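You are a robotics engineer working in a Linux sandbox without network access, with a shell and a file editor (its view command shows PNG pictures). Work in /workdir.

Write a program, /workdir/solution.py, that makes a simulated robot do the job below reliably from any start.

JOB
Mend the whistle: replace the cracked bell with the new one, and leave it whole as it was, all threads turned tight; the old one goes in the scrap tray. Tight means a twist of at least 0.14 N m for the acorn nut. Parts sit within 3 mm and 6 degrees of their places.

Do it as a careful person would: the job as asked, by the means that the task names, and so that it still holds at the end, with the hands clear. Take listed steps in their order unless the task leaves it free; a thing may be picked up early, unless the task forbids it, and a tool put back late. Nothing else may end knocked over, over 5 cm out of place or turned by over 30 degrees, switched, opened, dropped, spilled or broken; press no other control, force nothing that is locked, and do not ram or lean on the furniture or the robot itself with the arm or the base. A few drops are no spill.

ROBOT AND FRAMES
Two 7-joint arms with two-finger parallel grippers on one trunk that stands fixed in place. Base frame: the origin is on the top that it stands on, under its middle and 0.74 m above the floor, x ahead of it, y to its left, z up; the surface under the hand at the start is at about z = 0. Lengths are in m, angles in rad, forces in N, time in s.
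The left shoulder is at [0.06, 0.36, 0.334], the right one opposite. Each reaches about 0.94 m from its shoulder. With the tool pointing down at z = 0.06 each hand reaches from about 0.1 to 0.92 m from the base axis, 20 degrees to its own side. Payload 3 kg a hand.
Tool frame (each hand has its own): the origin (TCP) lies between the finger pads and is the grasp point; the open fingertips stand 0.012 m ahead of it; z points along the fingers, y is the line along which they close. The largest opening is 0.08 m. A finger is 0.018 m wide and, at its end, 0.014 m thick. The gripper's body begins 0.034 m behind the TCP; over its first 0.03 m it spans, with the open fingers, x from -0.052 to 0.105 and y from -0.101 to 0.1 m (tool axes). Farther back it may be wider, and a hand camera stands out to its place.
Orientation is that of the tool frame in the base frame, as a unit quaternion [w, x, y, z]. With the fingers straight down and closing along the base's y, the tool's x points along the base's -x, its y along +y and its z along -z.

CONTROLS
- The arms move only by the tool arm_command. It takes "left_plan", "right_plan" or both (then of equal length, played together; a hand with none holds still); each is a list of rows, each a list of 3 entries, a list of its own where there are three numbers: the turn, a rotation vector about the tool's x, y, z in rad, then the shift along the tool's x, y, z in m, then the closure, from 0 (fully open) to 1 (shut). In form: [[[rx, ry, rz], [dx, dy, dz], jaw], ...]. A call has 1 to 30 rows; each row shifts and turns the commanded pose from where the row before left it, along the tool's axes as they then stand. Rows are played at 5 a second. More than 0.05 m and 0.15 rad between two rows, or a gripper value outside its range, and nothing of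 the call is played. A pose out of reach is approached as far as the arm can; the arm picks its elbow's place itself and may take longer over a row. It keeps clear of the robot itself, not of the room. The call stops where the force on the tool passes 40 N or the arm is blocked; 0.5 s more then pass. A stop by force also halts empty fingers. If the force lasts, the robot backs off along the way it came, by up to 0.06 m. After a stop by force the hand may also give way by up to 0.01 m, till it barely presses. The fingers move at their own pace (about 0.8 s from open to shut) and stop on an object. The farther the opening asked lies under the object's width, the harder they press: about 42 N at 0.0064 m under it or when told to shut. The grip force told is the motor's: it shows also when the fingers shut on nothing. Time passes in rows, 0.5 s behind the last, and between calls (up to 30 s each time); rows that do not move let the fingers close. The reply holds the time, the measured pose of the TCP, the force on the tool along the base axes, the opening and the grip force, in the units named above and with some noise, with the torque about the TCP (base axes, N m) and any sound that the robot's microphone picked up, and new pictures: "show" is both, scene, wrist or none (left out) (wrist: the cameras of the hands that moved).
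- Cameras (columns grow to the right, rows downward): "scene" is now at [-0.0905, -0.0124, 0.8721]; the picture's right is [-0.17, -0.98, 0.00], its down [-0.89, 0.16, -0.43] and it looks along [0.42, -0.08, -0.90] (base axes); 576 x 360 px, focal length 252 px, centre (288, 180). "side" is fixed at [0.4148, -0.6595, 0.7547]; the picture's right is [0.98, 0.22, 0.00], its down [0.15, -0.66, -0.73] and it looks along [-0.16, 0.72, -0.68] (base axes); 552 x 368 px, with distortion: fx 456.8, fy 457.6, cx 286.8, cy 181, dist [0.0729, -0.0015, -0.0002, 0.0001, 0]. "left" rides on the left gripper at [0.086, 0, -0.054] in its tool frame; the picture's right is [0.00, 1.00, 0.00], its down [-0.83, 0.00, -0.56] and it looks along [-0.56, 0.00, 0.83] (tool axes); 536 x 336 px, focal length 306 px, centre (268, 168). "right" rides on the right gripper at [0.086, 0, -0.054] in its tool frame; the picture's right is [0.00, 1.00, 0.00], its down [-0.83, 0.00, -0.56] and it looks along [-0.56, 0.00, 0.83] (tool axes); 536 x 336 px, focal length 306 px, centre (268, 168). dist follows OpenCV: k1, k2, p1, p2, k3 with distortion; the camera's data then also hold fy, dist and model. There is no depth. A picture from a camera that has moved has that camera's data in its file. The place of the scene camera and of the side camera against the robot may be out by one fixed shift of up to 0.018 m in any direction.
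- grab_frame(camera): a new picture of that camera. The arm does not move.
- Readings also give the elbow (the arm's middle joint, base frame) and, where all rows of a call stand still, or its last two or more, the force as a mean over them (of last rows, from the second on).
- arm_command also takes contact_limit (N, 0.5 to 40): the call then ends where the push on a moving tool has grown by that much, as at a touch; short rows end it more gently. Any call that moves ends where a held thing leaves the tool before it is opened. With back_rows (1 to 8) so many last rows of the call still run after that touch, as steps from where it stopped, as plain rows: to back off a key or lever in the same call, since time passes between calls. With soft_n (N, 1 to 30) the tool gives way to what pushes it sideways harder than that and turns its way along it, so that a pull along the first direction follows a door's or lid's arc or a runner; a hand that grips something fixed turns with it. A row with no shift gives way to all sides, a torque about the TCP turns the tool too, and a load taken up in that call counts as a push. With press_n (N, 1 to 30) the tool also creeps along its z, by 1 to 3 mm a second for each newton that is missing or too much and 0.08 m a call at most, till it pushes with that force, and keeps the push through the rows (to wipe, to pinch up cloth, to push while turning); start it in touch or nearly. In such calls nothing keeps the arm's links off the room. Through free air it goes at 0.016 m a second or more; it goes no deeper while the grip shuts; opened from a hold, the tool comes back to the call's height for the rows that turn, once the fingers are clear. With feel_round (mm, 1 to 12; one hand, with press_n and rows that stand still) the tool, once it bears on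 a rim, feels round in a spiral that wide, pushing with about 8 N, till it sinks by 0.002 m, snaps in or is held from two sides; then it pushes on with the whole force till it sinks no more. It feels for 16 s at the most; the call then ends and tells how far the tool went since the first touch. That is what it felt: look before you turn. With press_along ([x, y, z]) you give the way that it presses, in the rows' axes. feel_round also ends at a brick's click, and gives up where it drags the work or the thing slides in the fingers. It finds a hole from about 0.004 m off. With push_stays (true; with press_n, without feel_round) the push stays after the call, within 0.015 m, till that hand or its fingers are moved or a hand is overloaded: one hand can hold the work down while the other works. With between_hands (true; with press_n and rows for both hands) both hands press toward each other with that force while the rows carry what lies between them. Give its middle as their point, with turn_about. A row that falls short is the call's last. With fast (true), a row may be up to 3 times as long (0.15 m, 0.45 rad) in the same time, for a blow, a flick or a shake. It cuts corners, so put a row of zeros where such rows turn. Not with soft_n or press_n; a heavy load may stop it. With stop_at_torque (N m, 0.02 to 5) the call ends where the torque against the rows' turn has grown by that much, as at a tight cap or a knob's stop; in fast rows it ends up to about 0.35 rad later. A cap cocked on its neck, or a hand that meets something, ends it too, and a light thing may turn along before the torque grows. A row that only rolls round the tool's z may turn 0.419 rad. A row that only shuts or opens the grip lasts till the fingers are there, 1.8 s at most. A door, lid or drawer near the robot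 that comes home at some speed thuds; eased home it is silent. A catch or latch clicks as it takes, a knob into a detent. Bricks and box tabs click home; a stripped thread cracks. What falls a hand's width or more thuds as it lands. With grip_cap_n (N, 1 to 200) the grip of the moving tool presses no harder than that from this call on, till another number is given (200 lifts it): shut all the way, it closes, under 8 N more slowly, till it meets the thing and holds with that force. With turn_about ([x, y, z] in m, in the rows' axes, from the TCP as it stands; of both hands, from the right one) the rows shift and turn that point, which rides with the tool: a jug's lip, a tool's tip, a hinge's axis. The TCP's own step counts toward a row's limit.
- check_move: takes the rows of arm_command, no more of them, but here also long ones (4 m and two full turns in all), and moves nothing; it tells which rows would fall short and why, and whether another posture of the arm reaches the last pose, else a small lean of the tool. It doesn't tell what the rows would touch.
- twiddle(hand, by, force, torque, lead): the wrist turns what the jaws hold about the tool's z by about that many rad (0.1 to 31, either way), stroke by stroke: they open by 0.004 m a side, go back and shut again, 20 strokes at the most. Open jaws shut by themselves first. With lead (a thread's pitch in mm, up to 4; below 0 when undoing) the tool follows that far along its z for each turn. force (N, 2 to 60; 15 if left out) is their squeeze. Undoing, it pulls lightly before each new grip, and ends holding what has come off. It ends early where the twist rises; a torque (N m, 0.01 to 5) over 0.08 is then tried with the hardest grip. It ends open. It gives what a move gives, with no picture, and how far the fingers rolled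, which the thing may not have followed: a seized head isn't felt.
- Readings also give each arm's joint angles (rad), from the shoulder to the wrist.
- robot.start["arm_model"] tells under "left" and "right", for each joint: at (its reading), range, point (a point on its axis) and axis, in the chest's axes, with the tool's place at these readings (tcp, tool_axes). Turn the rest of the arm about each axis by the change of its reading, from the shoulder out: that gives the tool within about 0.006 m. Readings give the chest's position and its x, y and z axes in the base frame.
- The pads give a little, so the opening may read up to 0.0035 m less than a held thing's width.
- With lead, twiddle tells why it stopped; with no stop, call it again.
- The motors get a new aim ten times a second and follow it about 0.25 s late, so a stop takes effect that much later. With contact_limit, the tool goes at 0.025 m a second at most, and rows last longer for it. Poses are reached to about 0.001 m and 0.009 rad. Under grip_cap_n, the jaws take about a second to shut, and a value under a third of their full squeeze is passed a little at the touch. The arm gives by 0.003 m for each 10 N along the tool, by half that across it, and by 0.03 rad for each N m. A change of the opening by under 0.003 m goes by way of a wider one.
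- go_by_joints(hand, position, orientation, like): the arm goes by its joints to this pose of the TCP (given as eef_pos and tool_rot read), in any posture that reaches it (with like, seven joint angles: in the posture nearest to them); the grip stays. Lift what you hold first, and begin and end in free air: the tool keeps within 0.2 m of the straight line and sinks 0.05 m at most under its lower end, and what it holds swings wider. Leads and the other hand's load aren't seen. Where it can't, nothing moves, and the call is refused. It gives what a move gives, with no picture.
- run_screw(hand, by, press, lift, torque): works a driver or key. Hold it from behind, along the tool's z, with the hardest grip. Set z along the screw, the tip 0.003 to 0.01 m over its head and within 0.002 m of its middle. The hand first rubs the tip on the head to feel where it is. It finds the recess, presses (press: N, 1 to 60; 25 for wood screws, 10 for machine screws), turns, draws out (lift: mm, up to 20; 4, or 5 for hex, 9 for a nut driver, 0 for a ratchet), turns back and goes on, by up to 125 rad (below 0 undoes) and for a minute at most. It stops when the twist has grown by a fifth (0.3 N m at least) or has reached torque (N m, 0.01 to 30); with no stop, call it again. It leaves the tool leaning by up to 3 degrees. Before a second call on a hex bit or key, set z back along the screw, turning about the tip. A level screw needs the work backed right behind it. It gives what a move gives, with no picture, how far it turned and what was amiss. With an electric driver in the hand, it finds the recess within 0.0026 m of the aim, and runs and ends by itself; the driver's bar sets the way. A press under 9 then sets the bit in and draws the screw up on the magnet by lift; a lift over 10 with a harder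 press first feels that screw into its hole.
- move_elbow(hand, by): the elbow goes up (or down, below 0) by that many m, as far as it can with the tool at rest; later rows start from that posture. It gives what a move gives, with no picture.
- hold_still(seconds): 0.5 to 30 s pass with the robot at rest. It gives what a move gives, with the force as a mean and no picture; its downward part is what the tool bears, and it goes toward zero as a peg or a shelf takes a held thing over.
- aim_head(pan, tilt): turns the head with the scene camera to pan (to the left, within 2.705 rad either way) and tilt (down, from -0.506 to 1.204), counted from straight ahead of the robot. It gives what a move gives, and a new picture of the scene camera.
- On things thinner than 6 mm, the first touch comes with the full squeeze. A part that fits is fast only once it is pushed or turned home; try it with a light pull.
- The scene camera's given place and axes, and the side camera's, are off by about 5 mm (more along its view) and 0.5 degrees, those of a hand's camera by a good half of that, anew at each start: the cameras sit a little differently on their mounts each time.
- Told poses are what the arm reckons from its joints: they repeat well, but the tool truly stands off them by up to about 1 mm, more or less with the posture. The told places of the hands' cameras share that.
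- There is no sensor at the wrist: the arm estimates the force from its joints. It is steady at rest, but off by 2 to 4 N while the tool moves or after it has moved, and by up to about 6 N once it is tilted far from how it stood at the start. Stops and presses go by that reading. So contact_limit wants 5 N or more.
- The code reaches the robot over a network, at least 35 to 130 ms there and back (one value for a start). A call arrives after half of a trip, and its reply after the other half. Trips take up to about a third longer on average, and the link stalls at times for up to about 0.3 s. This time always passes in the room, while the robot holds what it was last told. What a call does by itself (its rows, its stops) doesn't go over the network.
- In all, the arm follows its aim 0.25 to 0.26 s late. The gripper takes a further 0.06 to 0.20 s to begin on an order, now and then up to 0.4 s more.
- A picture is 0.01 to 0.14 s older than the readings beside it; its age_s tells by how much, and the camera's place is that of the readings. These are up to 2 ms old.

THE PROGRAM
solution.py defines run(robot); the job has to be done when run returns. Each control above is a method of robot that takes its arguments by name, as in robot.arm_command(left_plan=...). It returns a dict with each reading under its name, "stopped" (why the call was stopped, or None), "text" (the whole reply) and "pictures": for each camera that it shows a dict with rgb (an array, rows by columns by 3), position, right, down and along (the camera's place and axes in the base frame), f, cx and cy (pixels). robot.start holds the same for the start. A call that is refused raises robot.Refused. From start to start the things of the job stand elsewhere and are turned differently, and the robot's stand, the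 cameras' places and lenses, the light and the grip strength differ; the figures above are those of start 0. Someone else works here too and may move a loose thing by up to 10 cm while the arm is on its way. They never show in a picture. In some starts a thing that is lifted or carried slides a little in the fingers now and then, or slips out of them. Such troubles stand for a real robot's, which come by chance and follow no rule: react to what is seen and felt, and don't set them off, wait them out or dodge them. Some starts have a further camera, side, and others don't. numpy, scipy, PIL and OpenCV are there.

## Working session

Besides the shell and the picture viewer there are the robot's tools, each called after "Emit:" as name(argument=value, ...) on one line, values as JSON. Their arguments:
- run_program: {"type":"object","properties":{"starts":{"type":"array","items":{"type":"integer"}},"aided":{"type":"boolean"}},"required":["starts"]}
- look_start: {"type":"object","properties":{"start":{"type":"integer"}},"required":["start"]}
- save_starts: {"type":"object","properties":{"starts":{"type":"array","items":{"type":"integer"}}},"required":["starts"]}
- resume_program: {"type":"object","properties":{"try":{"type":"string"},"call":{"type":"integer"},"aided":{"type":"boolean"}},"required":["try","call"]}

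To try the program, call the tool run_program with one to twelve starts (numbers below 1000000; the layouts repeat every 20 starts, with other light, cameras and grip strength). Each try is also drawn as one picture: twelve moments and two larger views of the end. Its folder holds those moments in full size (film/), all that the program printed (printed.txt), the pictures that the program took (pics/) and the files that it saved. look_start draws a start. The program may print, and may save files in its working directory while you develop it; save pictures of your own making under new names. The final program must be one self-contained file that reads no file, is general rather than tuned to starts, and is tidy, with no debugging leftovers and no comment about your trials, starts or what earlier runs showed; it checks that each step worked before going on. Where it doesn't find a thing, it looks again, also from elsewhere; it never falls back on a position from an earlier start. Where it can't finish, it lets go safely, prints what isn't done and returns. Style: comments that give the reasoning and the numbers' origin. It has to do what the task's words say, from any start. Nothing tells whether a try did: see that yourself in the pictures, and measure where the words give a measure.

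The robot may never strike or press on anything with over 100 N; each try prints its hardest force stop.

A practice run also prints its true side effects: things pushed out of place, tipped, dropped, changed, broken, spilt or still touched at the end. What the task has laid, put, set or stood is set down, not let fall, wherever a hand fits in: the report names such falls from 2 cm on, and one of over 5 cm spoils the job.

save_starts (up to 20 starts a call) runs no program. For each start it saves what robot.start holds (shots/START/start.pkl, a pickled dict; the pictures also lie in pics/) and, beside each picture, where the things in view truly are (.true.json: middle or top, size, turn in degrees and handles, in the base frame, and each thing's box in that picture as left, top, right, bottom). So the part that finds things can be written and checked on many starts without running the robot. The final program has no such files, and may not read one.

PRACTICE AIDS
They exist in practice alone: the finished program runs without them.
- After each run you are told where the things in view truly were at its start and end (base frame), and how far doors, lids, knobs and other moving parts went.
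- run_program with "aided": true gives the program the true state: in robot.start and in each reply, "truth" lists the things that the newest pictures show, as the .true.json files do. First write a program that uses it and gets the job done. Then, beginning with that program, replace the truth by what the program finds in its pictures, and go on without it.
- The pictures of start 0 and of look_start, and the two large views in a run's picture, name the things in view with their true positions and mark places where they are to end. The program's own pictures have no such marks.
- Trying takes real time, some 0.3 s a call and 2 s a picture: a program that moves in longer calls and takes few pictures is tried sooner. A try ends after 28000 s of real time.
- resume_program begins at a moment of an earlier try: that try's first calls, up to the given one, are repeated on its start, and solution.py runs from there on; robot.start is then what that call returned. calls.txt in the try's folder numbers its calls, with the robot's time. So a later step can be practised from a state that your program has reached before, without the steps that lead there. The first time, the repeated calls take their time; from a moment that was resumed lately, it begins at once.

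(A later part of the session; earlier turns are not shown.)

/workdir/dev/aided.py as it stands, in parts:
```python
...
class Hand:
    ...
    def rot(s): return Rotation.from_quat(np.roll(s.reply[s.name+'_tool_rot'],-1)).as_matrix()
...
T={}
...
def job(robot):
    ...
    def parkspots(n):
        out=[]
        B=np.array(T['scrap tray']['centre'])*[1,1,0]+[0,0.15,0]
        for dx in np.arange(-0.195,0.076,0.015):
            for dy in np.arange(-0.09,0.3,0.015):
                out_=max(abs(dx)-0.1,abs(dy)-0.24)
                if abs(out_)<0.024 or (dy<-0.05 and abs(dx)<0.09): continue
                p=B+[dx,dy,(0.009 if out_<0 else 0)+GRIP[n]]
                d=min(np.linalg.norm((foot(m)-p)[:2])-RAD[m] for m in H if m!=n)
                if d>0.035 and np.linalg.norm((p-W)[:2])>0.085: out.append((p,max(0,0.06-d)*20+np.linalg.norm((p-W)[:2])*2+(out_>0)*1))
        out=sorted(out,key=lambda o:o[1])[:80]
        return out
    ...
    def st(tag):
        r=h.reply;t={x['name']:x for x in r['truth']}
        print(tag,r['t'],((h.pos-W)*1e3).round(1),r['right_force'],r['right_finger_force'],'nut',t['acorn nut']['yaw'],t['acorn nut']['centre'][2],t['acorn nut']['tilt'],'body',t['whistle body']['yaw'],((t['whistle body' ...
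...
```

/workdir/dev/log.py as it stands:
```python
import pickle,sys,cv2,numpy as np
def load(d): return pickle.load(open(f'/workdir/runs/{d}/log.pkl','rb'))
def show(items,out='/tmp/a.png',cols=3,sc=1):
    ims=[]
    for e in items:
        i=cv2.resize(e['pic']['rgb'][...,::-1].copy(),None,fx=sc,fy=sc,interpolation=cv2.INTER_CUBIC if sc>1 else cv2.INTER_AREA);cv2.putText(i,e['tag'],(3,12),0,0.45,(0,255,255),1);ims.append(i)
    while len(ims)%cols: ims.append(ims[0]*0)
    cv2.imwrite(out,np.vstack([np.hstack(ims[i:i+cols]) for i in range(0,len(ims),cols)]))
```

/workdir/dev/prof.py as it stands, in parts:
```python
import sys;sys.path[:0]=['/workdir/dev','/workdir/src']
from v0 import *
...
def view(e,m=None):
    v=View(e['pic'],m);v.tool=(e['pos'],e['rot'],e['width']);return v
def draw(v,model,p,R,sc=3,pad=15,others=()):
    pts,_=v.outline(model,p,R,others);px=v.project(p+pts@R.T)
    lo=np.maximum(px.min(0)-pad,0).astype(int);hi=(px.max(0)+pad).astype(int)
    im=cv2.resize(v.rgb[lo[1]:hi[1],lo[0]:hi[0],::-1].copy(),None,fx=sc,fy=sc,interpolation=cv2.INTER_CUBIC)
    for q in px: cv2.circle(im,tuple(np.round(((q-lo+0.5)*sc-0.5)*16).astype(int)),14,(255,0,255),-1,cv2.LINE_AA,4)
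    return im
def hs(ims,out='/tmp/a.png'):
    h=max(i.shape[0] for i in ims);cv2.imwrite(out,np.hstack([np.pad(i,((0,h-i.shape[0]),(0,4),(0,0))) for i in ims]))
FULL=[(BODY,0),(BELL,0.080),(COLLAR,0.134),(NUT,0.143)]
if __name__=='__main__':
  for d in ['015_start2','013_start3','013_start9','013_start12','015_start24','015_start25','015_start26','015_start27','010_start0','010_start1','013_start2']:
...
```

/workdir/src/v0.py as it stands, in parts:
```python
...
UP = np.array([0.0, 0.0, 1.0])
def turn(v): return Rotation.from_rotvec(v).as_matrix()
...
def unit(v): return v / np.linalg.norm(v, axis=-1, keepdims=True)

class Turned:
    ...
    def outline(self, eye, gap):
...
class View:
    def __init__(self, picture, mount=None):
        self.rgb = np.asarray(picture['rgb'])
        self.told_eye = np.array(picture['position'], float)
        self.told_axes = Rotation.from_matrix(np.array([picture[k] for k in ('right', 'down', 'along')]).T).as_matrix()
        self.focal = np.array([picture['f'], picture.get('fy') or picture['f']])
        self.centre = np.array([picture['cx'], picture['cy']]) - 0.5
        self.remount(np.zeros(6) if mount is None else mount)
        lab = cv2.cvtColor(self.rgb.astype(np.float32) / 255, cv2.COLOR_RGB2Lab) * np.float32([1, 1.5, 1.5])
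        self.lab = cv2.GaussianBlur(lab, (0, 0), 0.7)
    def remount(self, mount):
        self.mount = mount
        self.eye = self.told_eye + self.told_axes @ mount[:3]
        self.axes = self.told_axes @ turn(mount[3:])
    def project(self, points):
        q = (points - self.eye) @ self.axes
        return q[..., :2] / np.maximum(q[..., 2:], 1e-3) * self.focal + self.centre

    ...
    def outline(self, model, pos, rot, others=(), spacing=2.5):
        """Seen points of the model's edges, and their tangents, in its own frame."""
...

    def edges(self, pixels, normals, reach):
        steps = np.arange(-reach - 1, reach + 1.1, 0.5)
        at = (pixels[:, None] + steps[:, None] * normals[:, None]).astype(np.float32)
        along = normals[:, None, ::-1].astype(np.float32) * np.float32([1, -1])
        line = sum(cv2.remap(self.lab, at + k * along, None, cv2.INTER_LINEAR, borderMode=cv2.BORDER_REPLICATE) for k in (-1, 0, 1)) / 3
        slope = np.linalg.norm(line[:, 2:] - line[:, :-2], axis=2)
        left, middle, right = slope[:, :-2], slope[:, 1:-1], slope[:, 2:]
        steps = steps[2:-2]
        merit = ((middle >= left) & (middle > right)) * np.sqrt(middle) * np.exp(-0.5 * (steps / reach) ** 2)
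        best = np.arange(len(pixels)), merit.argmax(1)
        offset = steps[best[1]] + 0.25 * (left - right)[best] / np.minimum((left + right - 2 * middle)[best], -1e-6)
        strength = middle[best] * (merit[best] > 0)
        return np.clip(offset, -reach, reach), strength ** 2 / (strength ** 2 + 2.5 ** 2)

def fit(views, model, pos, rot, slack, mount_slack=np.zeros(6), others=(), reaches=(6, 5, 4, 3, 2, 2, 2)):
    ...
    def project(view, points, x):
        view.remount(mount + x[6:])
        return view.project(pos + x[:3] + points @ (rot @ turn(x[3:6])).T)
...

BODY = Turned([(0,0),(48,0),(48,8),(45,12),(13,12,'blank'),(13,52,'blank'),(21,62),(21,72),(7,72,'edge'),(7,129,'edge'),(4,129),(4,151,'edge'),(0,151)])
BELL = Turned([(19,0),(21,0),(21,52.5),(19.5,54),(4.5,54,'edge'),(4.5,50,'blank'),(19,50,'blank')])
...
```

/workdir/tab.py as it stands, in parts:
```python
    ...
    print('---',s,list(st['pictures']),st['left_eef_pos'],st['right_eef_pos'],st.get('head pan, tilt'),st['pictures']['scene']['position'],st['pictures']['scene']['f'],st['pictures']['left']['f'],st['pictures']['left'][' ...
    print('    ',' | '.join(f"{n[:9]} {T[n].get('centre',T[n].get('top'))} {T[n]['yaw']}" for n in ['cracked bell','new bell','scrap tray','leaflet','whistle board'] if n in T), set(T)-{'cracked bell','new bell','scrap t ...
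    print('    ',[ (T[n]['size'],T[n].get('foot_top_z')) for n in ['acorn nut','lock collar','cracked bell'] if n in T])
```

```bash
cd /workdir && python3 - <<'EOF'
s=open('src/v0.py').read()
s=s[:s.index("BODY = Turned")]
s=s.replace("    def remount(self, mount):","""        dx, dy = (cv2.Sobel(self.lab, cv2.CV_32F, a, 1 - a) / 8 for a in (1, 0))
        xx, yy, xy = (cv2.GaussianBlur(np.sum(a * b, 2), (0, 0), 1.0) for a, b in ((dx, dx), (dy, dy), (dx, dy)))
        self.grain = (xx - yy + 2j * xy) / (xx + yy + 1.5 ** 2)
    def remount(self, mount):""")
s=s.replace("    def edges(self","""    def scan(self, model, pos, rot, shifts, others=()):
        points, tangents = self.outline(model, pos, rot, others)
        if len(points) < 12:
            return np.zeros(len(shifts))
        few = slice(None, None, len(points) // 200 + 1)
        points = pos + points[few] @ rot.T
        normals = self.normals(points, tangents[few] @ rot.T) @ [1, -1j]
        pixels = self.project(points + shifts[:, None])
        inside = self.inside(pixels)
        pixels = np.round(pixels * inside[..., None]).astype(int)
        return np.mean((self.grain[pixels[..., 1], pixels[..., 0]] * normals ** 2).real * inside, 1)

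    def edges(self""")
s+='''
BODY = Turned([(0,0),(47.7,0),(47.7,11.5),(44.5,13.5),(13,13.5,'blank'),(13,52,'blank'),(21,66,'blank'),(21,70),(6.8,70,'edge'),(6.8,128,'edge'),(4,128),(4,150.4,'edge'),(0,150.4)])
BELL = Turned([(19,0),(20.9,0),(20.9,50),(19.8,53,'edge'),(4.1,54,'edge'),(4.1,50,'blank'),(19,50,'blank')])
COLLAR = Turned([(5.2,0),(12,0),(12,8,'edge'),(11.4,9),(5.2,9,'edge'),(5.2,0)])
NUT = Turned([(0,0),(10.9,0),(10.9,9.3),(8.5,10.5),(9.2,15),(8.4,20),(5.9,25),(3.1,28.5),(1,30),(0,30)])
def grid(*axes): return np.stack(np.meshgrid(*axes, indexing='ij'), -1).reshape(-1, len(axes))
'''
open('src/v0.py','w').write(s)
EOF
cat > dev/inh.py <<'EOF'
from prof import *
S={'acorn nut':NUT,'lock collar':COLLAR,'new bell':BELL,'cracked bell':BELL}
G={'acorn nut':0.0132,'lock collar':0.0128,'new bell':0.043,'cracked bell':0.043}
DOWN=np.diag([-1.,1.,-1.]);ims=[]
for d in ['013_start3','013_start9','013_start12','010_start0','010_start1','013_start2']:
    L=load(d);t={x['name']:x for x in L[0]['truth']};W=np.array(t['cracked bell']['centre']);W[2]=0.009
    V=[view(e) for e in L if e['tag']=='cal'][:4]
    p,R,q=fit(V,FULL,W,I,[.005,.005,0,0,0,0],[.003]*3+[.006]*3,reaches=(12,10,8,6,4,3,2,2,2));bias=p-W
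    print(d,bias*1e3)
    for e in L:
        k,_,n=e['tag'].partition(' ')
        if k not in('lifted','put','over','near') or e['hand']!='right': continue
        v=view(e,V[0].mount);s=S[n];R0=e['rot']@DOWN;m=[(s,-s.height/2)];p0=e['pos']+R0@UP*(s.height/2-G[n]);t0=time.time()
        sh=grid(np.arange(-6,6.1,.6),[-.6,0,.6],np.arange(-8,8.1,.6))/1000@R0.T;best=[]
        for a in np.arange(-.4,.41,.1):
            sc=v.scan(m,p0,R0@turn([0,a,0]),sh);best.append((sc.max()-.2*abs(a),a,sc.argmax()))
        sc,a,i=max(best)
        p,R,q=fit([v],m,p0+sh[i],R0@turn([0,a,0]),[.003,.003,.003,.02,.15,0],reaches=(4,3,3,2,2,2))
        t={x['name']:x for x in e['truth']}[n]
        err=(p-bias-t['centre'])*1e3;tilt=np.degrees(R0.T@R@UP)[:2]
        if k in('near','lifted'): print('  ',e['tag'].ljust(20),'sc %.2f q %.2f'%(sc,q),'off',((p-p0)@R0*1e3).round(1),'err',err.round(1),'tilt',tilt.round(1),t['tilt'],round(time.time()-t0,2))
        if k=='near' and d in('013_start9','010_start1'): ims.append(draw(v,m,p,R,sc=2.4))
hs(ims)
EOF
cd dev && python3 inh.py
```

```text
013_start3 [ 0.12 -0.67  0.  ]
   lifted acorn nut     sc 0.87 q 0.83 off [ 2.1 -0.3 -0.8] err [ 2.1  0.3 -2. ] tilt [-0.   0.2] 0 0.12
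   lifted lock collar   sc 0.80 q 0.90 off [ 2.1 -0.2 -1.1] err [ 1.1  0.4 -0.5] tilt [ 0.4 -0. ] 0 0.26
   lifted cracked bell  sc 0.63 q 0.75 off [-0.1 -0.5  0.8] err [-0.3 -0.5 -0.5] tilt [-0.5 -0. ] 0 0.33
   lifted new bell      sc 0.86 q 0.90 off [ 1.1 -0.3  0.2] err [ 0.4 -0.3 -0.1] tilt [ 0.3 -1.1] 1 0.33
   near new bell        sc 0.78 q 0.89 off [ 0.4 -0.2  0.4] err [ 0.6  0.  -0.7] tilt [-0.1 -0.9] 1 0.32
013_start9 [-0.18 -0.63  0.  ]
   lifted acorn nut     sc 0.85 q 0.97 off [ 0.1 -0.3  0.2] err [ 0.7 -0.5 -0. ] tilt [0.4 0.1] 0 0.13
   lifted lock collar   sc 0.79 q 0.91 off [ 0.9 -0.7 -0.9] err [ 0.9 -0.2 -1. ] tilt [ 0.8 -0. ] 0 0.22
   lifted cracked bell  sc 0.61 q 0.76 off [ 0.2 -0.4 -0.3] err [0.4 0.2 0.3] tilt [ 0.3 -0.1] 0 0.28
   lifted new bell      sc 0.92 q 0.94 off [ 0.7 -0.5  0.2] err [-0.1  0.  -0.1] tilt [ 0.1 -0.1] 0 0.27
   near new bell        sc 0.81 q 0.88 off [ 0.1 -0.4  0.5] err [ 0.2  0.5 -0.3] tilt [-0.1 -0. ] 0 0.28
   lifted lock collar   sc 0.80 q 0.87 off [ 1.  -0.7 -2.1] err [ 0.7 -1.  -0.8] tilt [0.3 0.1] 0 0.21
   near lock collar     sc 0.77 q 0.91 off [ 1.3 -0.6 -2.3] err [ 2.  -0.2 -1.1] tilt [0.1 0.1] 1 0.21
   lifted acorn nut     sc 0.81 q 0.71 off [ 5.9 -0.6 -5.1] err [ 5.4 -0.4 -5.3] tilt [1. 0.] 0 0.13
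   near acorn nut       sc 0.79 q 0.96 off [ 0.6 -0.4 -0.2] err [0.4 0.3 0.3] tilt [0.6 0.1] 1 0.13
013_start12 [0.68 0.09 0.  ]
   lifted acorn nut     sc 0.86 q 0.78 off [ 5.3 -0.4 -4. ] err [ 4.6 -0.2 -3.7] tilt [ 3.2 -0.1] 0 0.11
   lifted lock collar   sc 0.75 q 0.89 off [ 1.8 -0.2 -0.5] err [ 0.6 -0.7 -0.4] tilt [ 0.3 -0.1] 0 0.23
   lifted cracked bell  sc 0.59 q 0.48 off [ 4.4  0.4 -1.2] err [ 2.8  0.  -2.5] tilt [7.4 0.2] 0 0.26
   lifted new bell      sc 0.78 q 0.76 off [ 0.8 -0.  -0.2] err [ 0.   0.  -0.1] tilt [-0.3  0. ] 0 0.26
   near new bell        sc 0.79 q 0.80 off [ 1.4  0.1 -1. ] err [ 0.4 -0.5 -1. ] tilt [0.4 0.1] 0 0.21
   lifted lock collar   sc 0.75 q 0.79 off [ 2.  -0.1 -1.3] err [ 0.8 -0.  -1. ] tilt [ 0.1 -0.1] 0 0.17
   near lock collar     sc 0.77 q 0.86 off [ 1.5 -0.1 -0.9] err [ 1.1  0.2 -0.6] tilt [ 0.4 -0.1] 0 0.18
   lifted acorn nut     sc 0.90 q 0.83 off [ 1.4  0.1 -0.7] err [ 0.9 -0.5 -0.3] tilt [-1.5 -0. ] 0 0.09
   near acorn nut       sc 0.81 q 0.79 off [ 2.3 -0.1 -1.2] err [ 2.   0.2 -0.5] tilt [0.1 0. ] 0 0.09
010_start0 [-0.36 -0.62  0.  ]
   lifted acorn nut     sc 0.65 q 0.80 off [ 5.8 -0.7  1.8] err [-5.5 -0.6  5.2] tilt [-0.6 -0. ] 0 0.06
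   lifted lock collar   sc 0.77 q 0.87 off [ 1.  -0.3 -0.9] err [ 1.7  0.5 -0.8] tilt [ 0.2 -0. ] 0 0.19
010_start1 [-0.27  0.63  0.  ]
   lifted acorn nut     sc 0.76 q 0.82 off [ 0.6  0.5 -0.5] err [ 1.2  0.2 -1. ] tilt [-1.5 -0. ] 0 0.11
   lifted lock collar   sc 0.77 q 0.85 off [ 2.   0.7 -0.7] err [ 1.  -0.1 -1.1] tilt [-0.2  0. ] 0 0.19
   lifted cracked bell  sc 0.66 q 0.73 off [0.4 0.8 0.2] err [-0.  -0.  -0.3] tilt [-0.5 -0.3] 0 0.25
   lifted new bell      sc 0.87 q 0.86 off [-0.8  0.6  0.2] err [-0.7  0.1  0.4] tilt [-0.1  0. ] 0 0.23
   near new bell        sc 0.79 q 0.80 off [0.3 0.5 0. ] err [0.1 0.3 0.2] tilt [ 0.3 -0. ] 0 0.24
   lifted lock collar   sc 0.82 q 0.85 off [ 0.5  0.7 -0.5] err [0.7 0.  0.1] tilt [0.  0.1] 0 0.18
   near lock collar     sc 0.76 q 0.86 off [ 1.5  0.6 -1. ] err [ 1.6  0.3 -0.4] tilt [-0.4  0.2] 0 0.18
   lifted acorn nut     sc 0.81 q 0.62 off [-0.9  0.2  0.8] err [ 0.  -0.6  0.2] tilt [-0.5 -0.1] 0 0.1
   near acorn nut       sc 0.69 q 0.80 off [-0.7  0.8  0.8] err [-0.1  0.3  0.6] tilt [0.2 0.1] 0 0.14
013_start2 [0.12 0.54 0.  ]
   lifted acorn nut     sc 0.84 q 0.94 off [ 0.6  0.1 -1.5] err [-0.2 -0.6 -0.3] tilt [-1.1 -0. ] 0 0.11
   lifted lock collar   sc 0.84 q 0.92 off [ 1.9  0.3 -1.4] err [ 1.5 -0.4 -0.6] tilt [ 0.2 -0.1] 0 0.25
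   lifted cracked bell  sc 0.70 q 0.80 off [ 0.3  0.2 -0.4] err [ 0.3  0.  -0.1] tilt [-0. -0.] 0 0.23
   lifted new bell      sc 0.87 q 0.88 off [-0.   0.4 -0.4] err [-0.6 -0.1 -0.4] tilt [-0.1  0.4] 0 0.23
   near new bell        sc 0.80 q 0.86 off [-0.1  0.2 -0.7] err [ 0.1 -0.2  0.1] tilt [-0.1  0.4] 0 0.22
   lifted lock collar   sc 0.80 q 0.81 off [ 0.7  0.6 -1. ] err [ 0.3 -0.6 -1. ] tilt [ 0.3 -0.1] 0 0.17
   near lock collar     sc 0.83 q 0.89 off [ 1.9  0.4 -0.9] err [ 1.3  0.1 -0.9] tilt [-0.3 -0.1] 0 0.17
   lifted acorn nut     sc 0.81 q 0.62 off [ 0.7  0.6 -0.3] err [ 0.4 -0.2 -0.4] tilt [-0.  0.] 1 0.1
   near acorn nut       sc 0.85 q 0.95 off [0.6 0.2 0. ] err [ 0.6 -0.3 -0.6] tilt [-0.2  0. ] 0 0.11
```

View /tmp/a.png

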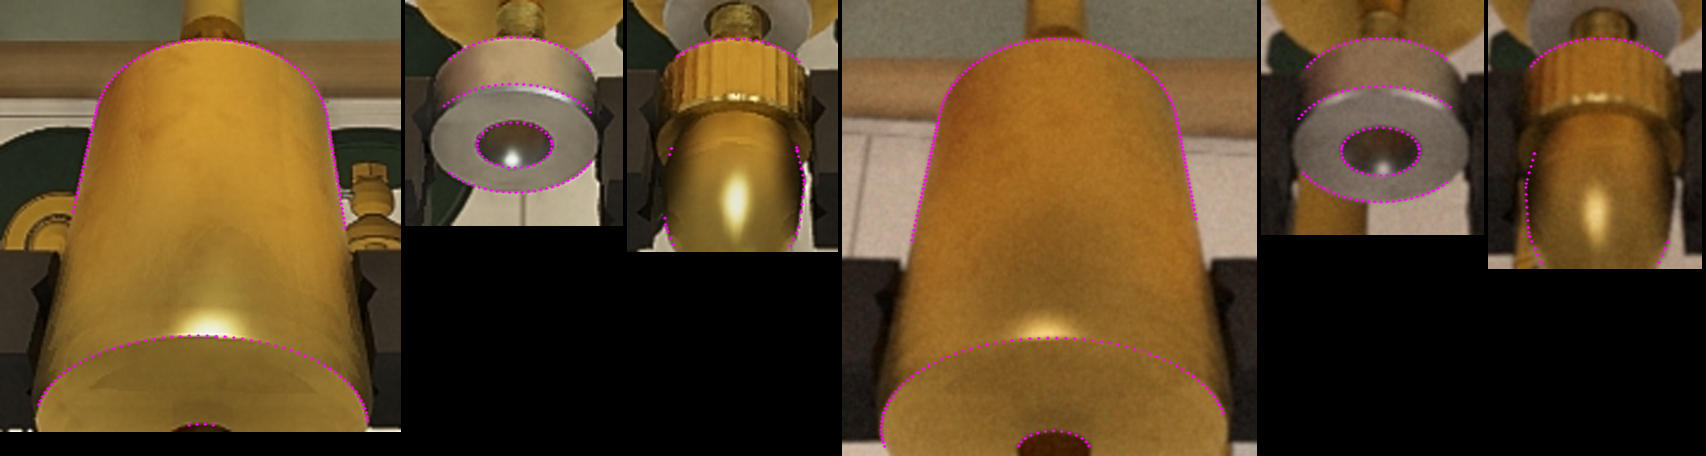

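```bash
cd /workdir && cat > dev/surv.py <<'EOF'
from prof import *
def back(v,px,z):
    d=np.c_[(px-v.centre)/v.focal,np.ones(len(px))]@v.axes.T
    return v.eye+d*((z-v.eye[2])/d[:,2])[:,None]
def sweep(v,model,z,lo,hi):
    out=[];sh=grid(np.arange(-.03,.03,.0025),np.arange(-.03,.03,.0025),[0])
    for p in grid(np.arange(lo[0],hi[0],.06),np.arange(lo[1],hi[1],.06),[z]):
        s=v.scan(model,p,I,sh);out.append((s.max(),p+sh[s.argmax()]))
    return sorted(out,key=lambda o:-o[0])
ims=[]
for d in ['013_start3','013_start9','013_start12','015_start24','015_start25','015_start26','015_start27','010_start0','010_start1','013_start2']:
    L=load(d);t={x['name']:x for x in L[0]['truth'] if 'centre' in x};v=view(L[0]);t0=time.time()
    c=sweep(v,FULL,.009,(.1,-.3),(.55,.35));W,_,q=fit([v],FULL,c[0][1],I,[.005,.005,0,0,0,0])
    b=sweep(v,[(BELL,0)],.009,(.1,-.36),(.55,.42))
    print(d,'W',[round(float(x[0]),2) for x in c[:3]],round(q,2),((W-t['cracked bell']['centre'])*1e3)[:2],'bell',[(round(float(x[0]),2),int(np.linalg.norm((x[1]-t['new bell']['centre'])[:2])*1e3)) for x in b[:4]],round(time.time()-t0,1))
    f=np.log(cv2.GaussianBlur(v.rgb.astype(np.float32),(0,0),1)+4);u=f[...,0]-f[...,1];w=f[...,0]-f[...,2]
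    a=np.arange(0,6.28,.1);ring=np.round(v.project(W+.065*np.c_[np.cos(a),np.sin(a),0*a])).astype(int)
    ub,wb=np.median(u[ring[:,1],ring[:,0]]),np.median(w[ring[:,1],ring[:,0]])
    im=np.zeros(u.shape+(3,),np.uint8);im[u-ub<0.16]=(0,160,0);im[u-ub>0.8]=(0,0,255);ims.append(im[::2,::2]);ims.append(v.rgb[::2,::2,::-1])
    print('    board u,w',round(ub,2),round(wb,2),'wood',round(np.median(u[40:60,150:400]-ub),2))
    # knob
    V=[view(e) for e in L if e['tag']=='cal'][:4];p,R,q=fit(V,FULL,W,I,[.005,.005,0,0,0,0],[.003]*3+[.006]*3,reaches=(12,10,8,6,4,3,2,2,2));A=0;B=0
    for x in (V[2],V[3]):
        f=np.log(x.rgb.astype(np.float32)+4);n,l,st,ce=cv2.connectedComponentsWithStats(np.uint8(f[...,0]-f[...,1]-ub>.8));k=[i for i in range(1,n) if 120<st[i,4]<900]
        if not k: break
        k=max(k,key=lambda i:st[i,4]);r=unit(back(x,ce[k:k+1],0)[0]-x.eye);M=I-np.outer(r,r);A=A+M;B=B+M@x.eye
    else: print('    knob',(np.linalg.solve(A,B)-p*[1,1,0])*1e3)
cv2.imwrite('/tmp/a.png',np.vstack([np.hstack(ims[i:i+4]) for i in range(0,20,4)]))
EOF
cd dev && python3 surv.py
```

```text
013_start3 W [0.8, 0.47, 0.42] 0.8 [1.31 0.16] bell [(0.87, 1), (0.67, 113), (0.59, 349), (0.54, 6)] 1.2
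    board u,w -0.03 0.1 wood 0.01
    knob [  0.51 -42.5   72.11]
013_start9 W [0.76, 0.73, 0.62] 0.31 [182.62 -86.86] bell [(0.86, 6), (0.56, 377), (0.53, 284), (0.5, 145)] 1.3
    board u,w 0.08 0.25 wood 0.05
    knob [-173.86   38.59   75.57]
013_start12 W [0.78, 0.57, 0.47] 0.66 [ 1.76 -2.53] bell [(0.81, 4), (0.71, 4), (0.69, 165), (0.62, 331)] 1.2
    board u,w -0.01 0.19 wood 0.0
    knob [ -0.04 -42.37  72.04]
015_start24 W [0.8, 0.52, 0.43] 0.78 [-1.71 -0.36] bell [(0.88, 1), (0.76, 2), (0.65, 302), (0.62, 165)] 1.1
    board u,w -0.04 0.1 wood 0.21
    knob [  0.08 -42.69  72.5 ]
015_start25 W [0.78, 0.72, 0.58] 0.8 [-1.98  1.95] bell [(0.83, 4), (0.64, 347), (0.61, 219), (0.54, 262)] 1.2
    board u,w -0.02 0.12 wood 0.21
    knob [  0.62 -42.39  72.08]
015_start26 W [0.82, 0.76, 0.73] 0.0 [172.5 362.5] bell [(0.86, 5), (0.77, 3), (0.58, 344), (0.52, 230)] 1.2
    board u,w 0.17 0.47 wood -0.01
    knob [-170.81 -408.51   66.74]
015_start27 W [0.81, 0.71, 0.61] 0.76 [ 5.23 -1.14] bell [(0.86, 6), (0.61, 165), (0.56, 386), (0.56, 222)] 1.2
    board u,w -0.08 0.04 wood 0.03
    knob [  0.3  -42.52  72.31]
010_start0 W [0.79, 0.74, 0.7] 0.8 [-0.6   0.36] bell [(0.87, 2), (0.61, 157), (0.53, 278), (0.39, 154)] 1.4
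    board u,w -0.04 0.14 wood 0.21
    knob [  0.38 -42.58  72.65]
010_start1 W [0.84, 0.81, 0.75] 0.0 [ 180. -370.] bell [(0.82, 4), (0.64, 395), (0.52, 184), (0.49, 391)] 1.3
    board u,w 0.18 0.39 wood 0.08
    knob [-179.71  325.68   67.93]
013_start2 W [0.82, 0.81, 0.66] 0.81 [-1.   -0.78] bell [(0.82, 1), (0.62, 135), (0.62, 298), (0.59, 4)] 1.3
    board u,w -0.07 0.02 wood 0.21
    knob [  0.67 -42.86  72.09]
```

View /tmp/a.png

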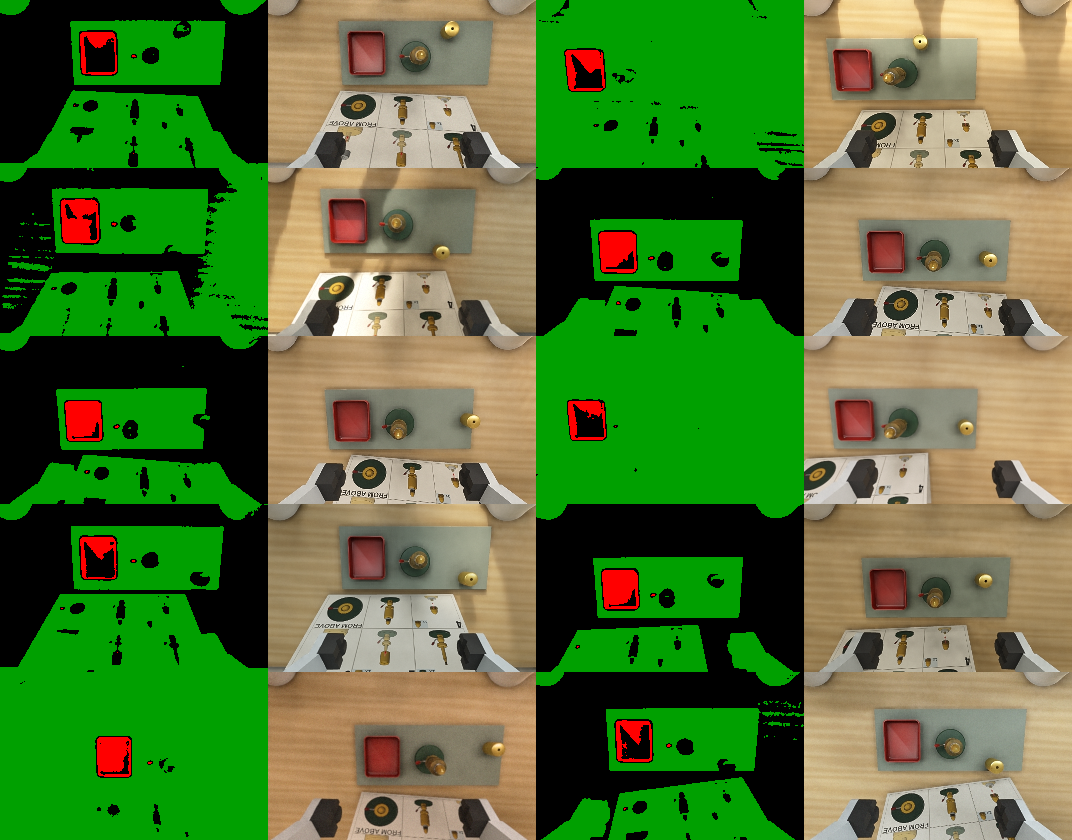

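```bash
cd /workdir && cat > src/a_vision.py <<'EOF'
"""Mend the whistle: swap its cracked bell for the new one.

The whistle is a stack on an upright stem: bell, lock collar, acorn nut. The
nut is unscrewed and laid aside with the collar, the cracked bell is stood in
the scrap tray, and the stack is built again with the new bell.

Everything is found in the pictures of the hand cameras, by fitting the things'
outlines to the edges in them. Sizes are those of the things themselves, as
measured in close pictures from several sides. Lengths are in m and angles in
rad, but the profiles are in mm.
"""
from collections import namedtuple

import cv2
import numpy as np
from scipy.spatial.transform import Rotation

EYE = np.eye(3)
UP = EYE[2]
DOWN = np.diag([-1.0, 1.0, -1.0])  # the tool's axes with the fingers straight down

Pose = namedtuple('Pose', 'pos rot')


# ------------------------------------------------------------------ geometry

def turn(vector):
    return Rotation.from_rotvec(vector).as_matrix()


def rotvec(rot):
    return Rotation.from_matrix(rot).as_rotvec()


def unit(vectors):
    return vectors / np.linalg.norm(vectors, axis=-1, keepdims=True)


def facing(yaw, lean=0.0):
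    """The tool pointing down, turned about the vertical and leant toward its camera."""
    return turn(UP * yaw) @ turn([0, lean, 0]) @ DOWN


def tilt(rot):
    """The angle between a frame's z and the vertical."""
    return np.arccos(np.clip(rot[2, 2], -1, 1))


def righting(axis):
    """The least turn that makes an axis point up."""
    about = np.cross(axis, UP)
    return turn(about / max(np.linalg.norm(about), 1e-9) * np.arccos(np.clip(axis[2], -1, 1)))


def apart(a, b):
    """The distance of two points as seen from above."""
    return np.linalg.norm((a - b)[..., :2], axis=-1)


def span(half, step):
    """Values from -half to half, zero among them."""
    return np.arange(-round(half / step), round(half / step) + 1) * step


def grid(*axes):
    return np.stack(np.meshgrid(*axes, indexing='ij'), -1).reshape(-1, len(axes))


def level_shifts(half, step):
    return grid(span(half, step), span(half, step), [0.0])


# -------------------------------------------------------------------- shapes

class Turned:
    """A lathe-turned solid, given by the corners (radius, height) of its profile.

    A corner marked 'edge' shows as a line even inside the silhouette. One marked
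    'blank' only hides things: the real shape is not round there, or never seen.
    """
    CELL = 0.0002  # the grain of the section that sight lines are tested against

    def __init__(self, *profile):
        self.corners = np.array([corner[:2] for corner in profile], float) / 1000
        self.marks = [corner[2] if len(corner) > 2 else None for corner in profile]
        self.radius, self.height = self.corners.max(0)
        cells = np.round(self.corners / self.CELL).astype(np.int32) + [0, 2]
        section = np.zeros(cells.max(0)[::-1] + 3, np.uint8)
        cv2.fillPoly(section, [cells], 1)
        # Shrunk by a cell, so that no surface hides itself.
        self.section = cv2.erode(section, np.ones((3, 3), np.uint8)) > 0

    def outline(self, eye, gap):
        """Points about `gap` apart on the edges seen from `eye`, and their tangents."""
        radii, heights = self.corners.T
        sides = np.diff(self.corners, axis=0)
        bearing = np.arctan2(eye[1], eye[0])
        # Side k faces the eye where swing[k] * cos(angle - bearing) > level[k].
        swing = sides[:, 1] * np.hypot(eye[0], eye[1])
        level = sides[:, 1] * radii[:-1] - sides[:, 0] * (heights[:-1] - eye[2])
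        points, tangents = [], []
        for k in range(1, len(radii) - 1):
            if self.marks[k] == 'blank':
                continue
            a = np.linspace(0, 2 * np.pi, max(16, int(2 * np.pi * radii[k] / gap)), endpoint=False)
            below, above = (swing[j] * np.cos(a - bearing) > level[j] for j in (k - 1, k))
            a = a[below | above if self.marks[k] == 'edge' else below ^ above]
            points.append(np.c_[radii[k] * np.cos(a), radii[k] * np.sin(a), np.full(len(a), heights[k])])
            tangents.append(np.c_[-np.sin(a), np.cos(a), 0 * a])
            if abs(level[k]) < abs(swing[k]) and self.marks[k + 1] != 'blank':
                n = max(1, int(np.linalg.norm(sides[k]) / gap))
                r, z = (self.corners[k] + np.outer((np.arange(n) + 0.5) / n, sides[k])).T
                for a in bearing + np.arccos(level[k] / swing[k]) * np.array([-1, 1]):
                    points.append(np.c_[r * np.cos(a), r * np.sin(a), z])
                    tangents.append(np.tile(unit(sides[k][[0, 0, 1]] * [np.cos(a), np.sin(a), 1]), (n, 1)))
        return np.vstack(points), np.vstack(tangents)

    def hides(self, points, eye):
        """Which of the points lie behind this solid."""
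        way = unit(eye - points)
        size = np.hypot(self.radius, self.height / 2)
        nearest = np.sum((UP * self.height / 2 - points) * way, 1)
        first = np.maximum(nearest - size, 0.0003)
        steps = first[:, None] + np.outer(np.maximum(nearest + size - first, 0), np.linspace(0, 1, 48) ** 1.5)
        x, y, z = np.moveaxis(points[:, None] + steps[..., None] * way[:, None], -1, 0) / self.CELL
        rows = np.clip(np.round(z) + 2, 0, self.section.shape[0] - 1).astype(int)
        columns = np.minimum(np.round(np.hypot(x, y)), self.section.shape[1] - 1).astype(int)
        return self.section[rows, columns].any(1)


class Frame:
    """The four sides of a level rectangle, without its rounded corners."""
    height = 0.0

    def __init__(self, half_x, half_y, corner):
        self.half, self.corner = np.array([half_x, half_y]), corner

    def outline(self, eye, gap):
        points, tangents = [], []
        for along, across in ((0, 1), (1, 0)):
            steps = span(self.half[along] - self.corner, 3 * gap)
            for side in (-1, 1):
                points.append(np.outer(steps, EYE[along]) + side * self.half[across] * EYE[across])
                tangents.append(np.tile(EYE[along], (len(steps), 1)))
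        return np.vstack(points), np.vstack(tangents)

    def hides(self, points, eye):
        return np.zeros(len(points), bool)

    def beyond(self, pose, point):
        """How far a point lies outside the rectangle (below 0: inside)."""
        return np.max(np.abs((point - pose.pos) @ pose.rot)[..., :2] - self.half, axis=-1)


BODY = Turned((0, 0), (47.7, 0), (47.7, 11.5), (44.5, 13.5), (13, 13.5, 'blank'), (13, 52, 'blank'),
              (21, 66, 'blank'), (21, 70), (6.8, 70, 'edge'), (6.8, 128, 'edge'), (4, 128),
              (4, 150.4, 'edge'), (0, 150.4))
BELL = Turned((19, 0), (20.9, 0), (20.9, 50), (19.8, 53, 'edge'), (4.1, 54, 'edge'),
              (4.1, 50, 'blank'), (19, 50, 'blank'))
COLLAR = Turned((5.2, 0), (12, 0), (12, 8, 'edge'), (11.4, 9), (5.2, 9, 'edge'), (5.2, 0))
NUT = Turned((0, 0), (10.9, 0), (10.9, 9.3), (8.5, 10.5), (9.2, 15), (8.4, 20), (5.9, 25),
             (3.1, 28.5), (1, 30), (0, 30))
BOARD = Frame(0.100, 0.240, 0.0)
TRAY = Frame(0.065, 0.055, 0.012)
BOARD_TOP, TRAY_FLOOR, TRAY_RIM = 0.009, 0.013, 0.037  # heights over the table


# -------------------------------------------------------------------- vision
# A model is a list of (shape, height of its foot on the model's axis).

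class View:
    """A hand camera's picture, with that hand's fingers in it."""
    # Pad and finger as boxes in the tool's axes, y counted from the pad's face.
    FINGER = np.array([[[-0.011, 0.0005, -0.013], [0.011, 0.019, 0.014]],
                       [[-0.013, 0.005, -0.060], [0.013, 0.034, -0.004]]])

    def __init__(self, picture, tool, opening, mount):
        self.tool, self.opening = tool, opening
        axes = np.array([picture[key] for key in ('right', 'down', 'along')], float).T
        self.told = Pose(np.array(picture['position'], float), Rotation.from_matrix(axes).as_matrix())
        self.remount(mount)
        focal = np.array([picture['f'], picture.get('fy') or picture['f']], float)
        self.focal, self.centre = focal, np.array([picture['cx'], picture['cy']]) - 0.5
        rgb = np.ascontiguousarray(picture['rgb'])
        if picture.get('dist') is not None:
            lens = np.array([[focal[0], 0, self.centre[0]], [0, focal[1], self.centre[1]], [0, 0, 1]])
            rgb = cv2.undistort(rgb, lens, np.array(picture['dist'], float))
        # Colour counts for more than brightness, since shadows make edges too.
        lab = cv2.cvtColor(rgb.astype(np.float32) / 255, cv2.COLOR_RGB2Lab) * np.float32([1, 1.5, 1.5])
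        self.lab = cv2.GaussianBlur(lab, (0, 0), 0.7)
        # The edge direction at each pixel as a doubled angle: of size 1 on a clear edge,
        # and near 0 where the slope is under 1.5 a pixel, the grain of the picture.
        dx, dy = (cv2.Sobel(self.lab, cv2.CV_32F, k, 1 - k) / 8 for k in (1, 0))
        xx, yy, xy = (cv2.GaussianBlur(np.sum(a * b, 2), (0, 0), 1.0) for a, b in ((dx, dx), (dy, dy), (dx, dy)))
        self.direction = (xx - yy + 2j * xy) / (xx + yy + 1.5 ** 2)

    def remount(self, mount):
        """Correct the camera's told pose by a shift and a turn in its own axes."""
        self.mount = mount
        self.eye = self.told.pos + self.told.rot @ mount[:3]
        self.axes = self.told.rot @ turn(mount[3:])

    def project(self, points):
        seen = (points - self.eye) @ self.axes
        return seen[..., :2] / np.maximum(seen[..., 2:], 1e-3) * self.focal + self.centre

    def inside(self, pixels):
        return np.all((pixels > 2) & (pixels < np.array(self.lab.shape[1::-1]) - 3), axis=-1)

    def behind_fingers(self, points):
        start = (self.eye - self.tool.pos) @ self.tool.rot
        way = (points - self.eye) @ self.tool.rot + 1e-12
        hidden = np.zeros(len(points), bool)
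        for mirror in np.array([[1, 1, 1], [1, -1, 1]]):
            for box in self.FINGER + [0, self.opening / 2, 0]:
                cuts = (box[:, None] - start * mirror) / (way * mirror)
                hidden |= cuts.min(0).max(1) < np.minimum(cuts.max(0).min(1), 1)
        return hidden

    def outline(self, model, pose, others=()):
        """The model's visible edge points, their normals in the picture, and their share of all."""
        eye = (self.eye - pose.pos) @ pose.rot
        points, tangents = [], []
        for shape, foot in model:
            gap = 2.5 * np.linalg.norm(eye - UP * (foot + shape.height / 2)) / self.focal[0]  # 2.5 px
            found = shape.outline(eye - UP * foot, gap)
            points.append(pose.pos + (found[0] + UP * foot) @ pose.rot.T)
            tangents.append(found[1] @ pose.rot.T)
        points, tangents = np.vstack(points), np.vstack(tangents)
        seen = np.ones(len(points), bool)
        for k, (shapes, (pos, rot)) in enumerate([(model, pose), *others]):
            for shape, foot in shapes:
                base = pos + rot[:, 2] * foot
                seen[seen] = ~shape.hides((points[seen] - base) @ rot, (self.eye - base) @ rot)
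            if k == 0:
                whole = max(seen.sum(), 1)
        seen &= self.inside(self.project(points)) & ~self.behind_fingers(points)
        points, tangents = points[seen], tangents[seen]
        along = unit(self.project(points + 1e-4 * tangents) - self.project(points) + 1e-12)
        return points, along[:, ::-1] * [1, -1], len(points) / whole

    def scan(self, model, pose, shifts, others=()):
        """How well the picture's edges run along the outline at each shift: 1 at best, 0 by chance."""
        points, normals, share = self.outline(model, pose, others)
        if len(points) < 12:
            return np.zeros(len(shifts))
        few = slice(None, None, len(points) // 120 + 1)
        pixels = self.project(points[few] + shifts[:, None])
        inside = self.inside(pixels)
        columns, rows = np.moveaxis(np.round(pixels * inside[..., None]).astype(int), -1, 0)
        agreement = (self.direction[rows, columns] * (normals[few] @ [1, -1j]) ** 2).real
        return np.mean(agreement * inside, 1) * min(1, share / 0.6)  # a scrap of outline fits anywhere

    def edges(self, pixels, normals, reach):
        """The offset along each normal to the likeliest edge within reach, and its weight (0 to 1)."""
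        steps = np.arange(-reach - 1, reach + 1.1, 0.5)
        across = pixels[:, None] + steps[:, None] * normals[:, None]
        along = normals[:, None, ::-1] * [1, -1]
        line = np.mean([cv2.remap(self.lab, np.float32(across + k * along), None, cv2.INTER_LINEAR,
                                  borderMode=cv2.BORDER_REPLICATE) for k in (-1, 0, 1)], axis=0)
        slope = np.linalg.norm(line[:, 2:] - line[:, :-2], axis=2)
        before, here, after, steps = slope[:, :-2], slope[:, 1:-1], slope[:, 2:], steps[2:-2]
        merit = ((here >= before) & (here > after)) * np.sqrt(here) * np.exp(-0.5 * (steps / reach) ** 2)
        best = np.arange(len(pixels)), merit.argmax(1)
        vertex = 0.25 * (before - after)[best] / np.minimum((before + after - 2 * here)[best], -1e-6)
        strength = here[best] * (merit[best] > 0)
        return np.clip(steps[best[1]] + vertex, -reach, reach), strength ** 2 / (strength ** 2 + 2.5 ** 2)


# How far a fit may shift a thing along its own x, y, z and turn it about them; 0 holds that fixed.
STANDING = (0.005, 0.005, 0, 0, 0, 0)
STANDING_TURNED = (0.005, 0.005, 0, 0, 0, 0.1)
RISING = (0, 0, 0.003, 0, 0, 0)
FREE = (0.003, 0.003, 0.003, 0.1, 0.1, 0)
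FIXED = (0, 0, 0, 0, 0, 0)
MOUNT = (0.003, 0.003, 0.003, 0.006, 0.006, 0.006)  # the stated error of a hand camera's mount


def fit(views, model, pose, slack, others=(), mount_slack=FIXED, reaches=(4, 3, 2, 2, 2)):
    """Pull the outline onto the pictures' edges by robust least squares.

    Returns the pose, and the share of the outline that then lies within a pixel of an edge.
    With mount_slack the views' common mount is fitted too.
    """
    slack = np.r_[slack, mount_slack]
    free = np.flatnonzero(slack)
    change, mount = np.zeros(12), views[0].mount

    def apply(view, change):
        view.remount(mount + change[6:])
        return Pose(pose.pos + pose.rot @ change[:3], pose.rot @ turn(change[3:6]))

    for reach in reaches:
        slopes, found, shares = [], [], []
        for view in views:
            now = apply(view, change)
            points, normals, share = view.outline(model, now, others)
            if len(points) < 8:
                return pose, 0.0
            pixels, own = view.project(points), (points - now.pos) @ now.rot
            columns = []
            for k in free:
                pos, rot = apply(view, change + 1e-5 * np.eye(12)[k])
                columns.append(np.sum((view.project(pos + own @ rot.T) - pixels) * normals, 1) / 1e-5)
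            slopes.append(np.transpose(columns))
            found.append(view.edges(pixels, normals, reach))
            shares.append(share)
        slopes, (offsets, weights) = np.vstack(slopes), np.hstack(found)
        step, prior = np.zeros(len(free)), 1 / slack[free] ** 2
        for scale in np.geomspace(reach, max(0.5, reach / 5), 5):
            # Neighbouring points err alike, so four of them count as one.
            w = weights / (1 + ((offsets - slopes @ step) / scale) ** 2) ** 2 / 4
            step = np.linalg.solve(slopes.T * w @ slopes + np.diag(prior),
                                   slopes.T @ (w * offsets) - prior * change[free])
        change[free] += step
    quality = np.mean(weights * (np.abs(offsets - slopes @ step) < 1)) * min(1, np.mean(shares) / 0.4)
    return [apply(view, change) for view in views][0], float(quality)


def best_scan(view, model, poses, shifts, others=()):
    """The best of the poses, each tried at every shift: (score, pose)."""
    tried = []
    for pose in poses:
        scores = view.scan(model, pose, shifts, others)
        tried.append((scores.max(), Pose(pose.pos + shifts[scores.argmax()], pose.rot)))
    return max(tried, key=lambda found: found[0])


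def locate(view, model, poses, shifts, slack, others=()):
    """Scan, then fit: (pose, quality)."""
    return fit([view], model, best_scan(view, model, poses, shifts, others)[1], slack, others)
EOF
cat > dev/surv.py <<'EOF'
import sys,time;sys.path[:0]=['/workdir/dev','/workdir/src']
from a_vision import *
from log import load
np.set_printoptions(precision=2,suppress=True,linewidth=200)
def view(e,m=np.zeros(6)): return View(e['pic'],Pose(e['pos'],e['rot']),e['width'],m)
FULL=[(BODY,0),(BELL,0.080),(COLLAR,0.134),(NUT,0.143)]
if __name__=='__main__':
  for d in ['013_start3','013_start9','013_start12','015_start24','015_start25','015_start26','015_start27','010_start0','010_start1','013_start2']:
    L=load(d);t={x['name']:x for x in L[0]['truth'] if 'centre' in x};v=view(L[0]);t0=time.time()
    tiles=[Pose(p,EYE) for p in grid(np.arange(.1,.56,.06),np.arange(-.3,.37,.06),[.009])]
    W,q=locate(v,FULL,tiles,level_shifts(.03,.0025),STANDING);t1=time.time()
    B,qb=locate(v,[(BOARD,0)],[Pose(W.pos,turn(UP*a)) for a in span(.4,.02)],level_shifts(.11,.003),STANDING_TURNED);t2=time.time()
    Tr,qt=locate(v,[(TRAY,0)],[Pose(B.pos*[1,1,0]+UP*TRAY_RIM,B.rot@turn(UP*a)) for a in span(1.5,.1)],grid(span(.1,.003),span(.24,.003),[0]),STANDING_TURNED);t3=time.time()
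    E=lambda P,n:((P.pos-t[n]['centre'])*1e3)[:2]
    print(d,round(q,2),E(W,'cracked bell'),round(qb,2),E(B,'whistle board'),rotvec(B.rot)[2].round(3),round(qt,2),E(Tr,'scrap tray'),rotvec(Tr.rot)[2].round(3),np.diff([t0,t1,t2,t3]))
EOF
cd dev && python3 surv.py
```

```text
013_start3 0.81 [1.32 0.17] 0.89 [0.65 0.35] -0.0 0.98 [0.95 1.43] 0.0 [1.38 3.61 1.48]Traceback (most recent call last):
  File "/workdir/dev/surv.py", line 15, in <module>
    print(d,round(q,2),E(W,'cracked bell'),round(qb,2),E(B,'whistle board'),rotvec(B.rot)[2].round(3),round(qt,2),E(Tr,'scrap tray'),rotvec(Tr.rot)[2].round(3),np.diff([t0,t1,t2,t3]))
                                                                                                                  ~^^^^^^^^^^^^^^^^^
  File "/workdir/dev/surv.py", line 14, in <lambda>
    E=lambda P,n:((P.pos-t[n]['centre'])*1e3)[:2]
                         ~^^^
KeyError: 'scrap tray'
```

```bash
cd /workdir/dev && sed -i "s/    E=lambda P,n.*/    t['scrap tray']={'centre':np.array(t['whistle board']['centre'])-[0,.15,0]};E=lambda P,n:((P.pos-t[n]['centre'])*1e3)[:2]/" surv.py && python3 surv.py
```

```text
013_start3 0.81 [1.32 0.17] 0.89 [0.65 0.35] -0.0 0.98 [0.95 1.43] 0.0 [1.35 3.31 1.24]
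013_start9 0.8 [ 2.04 -4.91] 0.75 [ 2.24 -7.95] -0.001 0.83 [ 1.7 -4.4] 0.002 [0.94 2.88 1.28]
013_start12 0.65 [ 1.76 -2.53] 0.83 [ 2.08 -2.85] -0.001 0.68 [ 1.74 -3.15] 0.001 [1.14 3.11 1.55]
015_start24 0.79 [-1.69 -0.36] 0.76 [-2.76  1.08] -0.004 0.6 [-2.68 -2.17] 0.011 [1.22 2.92 1.57]
015_start25 0.8 [-1.98  1.95] 0.76 [-1.99  4.  ] 0.005 0.88 [-1.81  4.63] 0.006 [1.31 3.4  1.79]
015_start26 0.77 [-2.05 -3.18] 0.78 [-1.48 -3.18] -0.0 0.73 [-1.91 -1.88] 0.001 [1.31 3.46 1.63]
015_start27 0.76 [ 5.24 -1.13] 0.48 [ 6.88 -4.1 ] 0.001 0.7 [7.07 1.86] 0.001 [1.35 3.72 1.7 ]
010_start0 0.81 [-0.61  0.36] 0.69 [-0.27  2.57] 0.001 0.87 [-0.97  2.99] 0.003 [1.31 3.42 1.52]
010_start1 0.7 [-1.28 -2.25] 0.88 [-1.07 -2.75] -0.003 0.92 [-2.35 -2.26] -0.001 [1.11 3.46 1.64]
013_start2 0.82 [-0.99 -0.78] 0.86 [-1.2  -0.75] 0.003 0.93 [-0.37  0.59] -0.0 [1.36 3.68 1.73]
```

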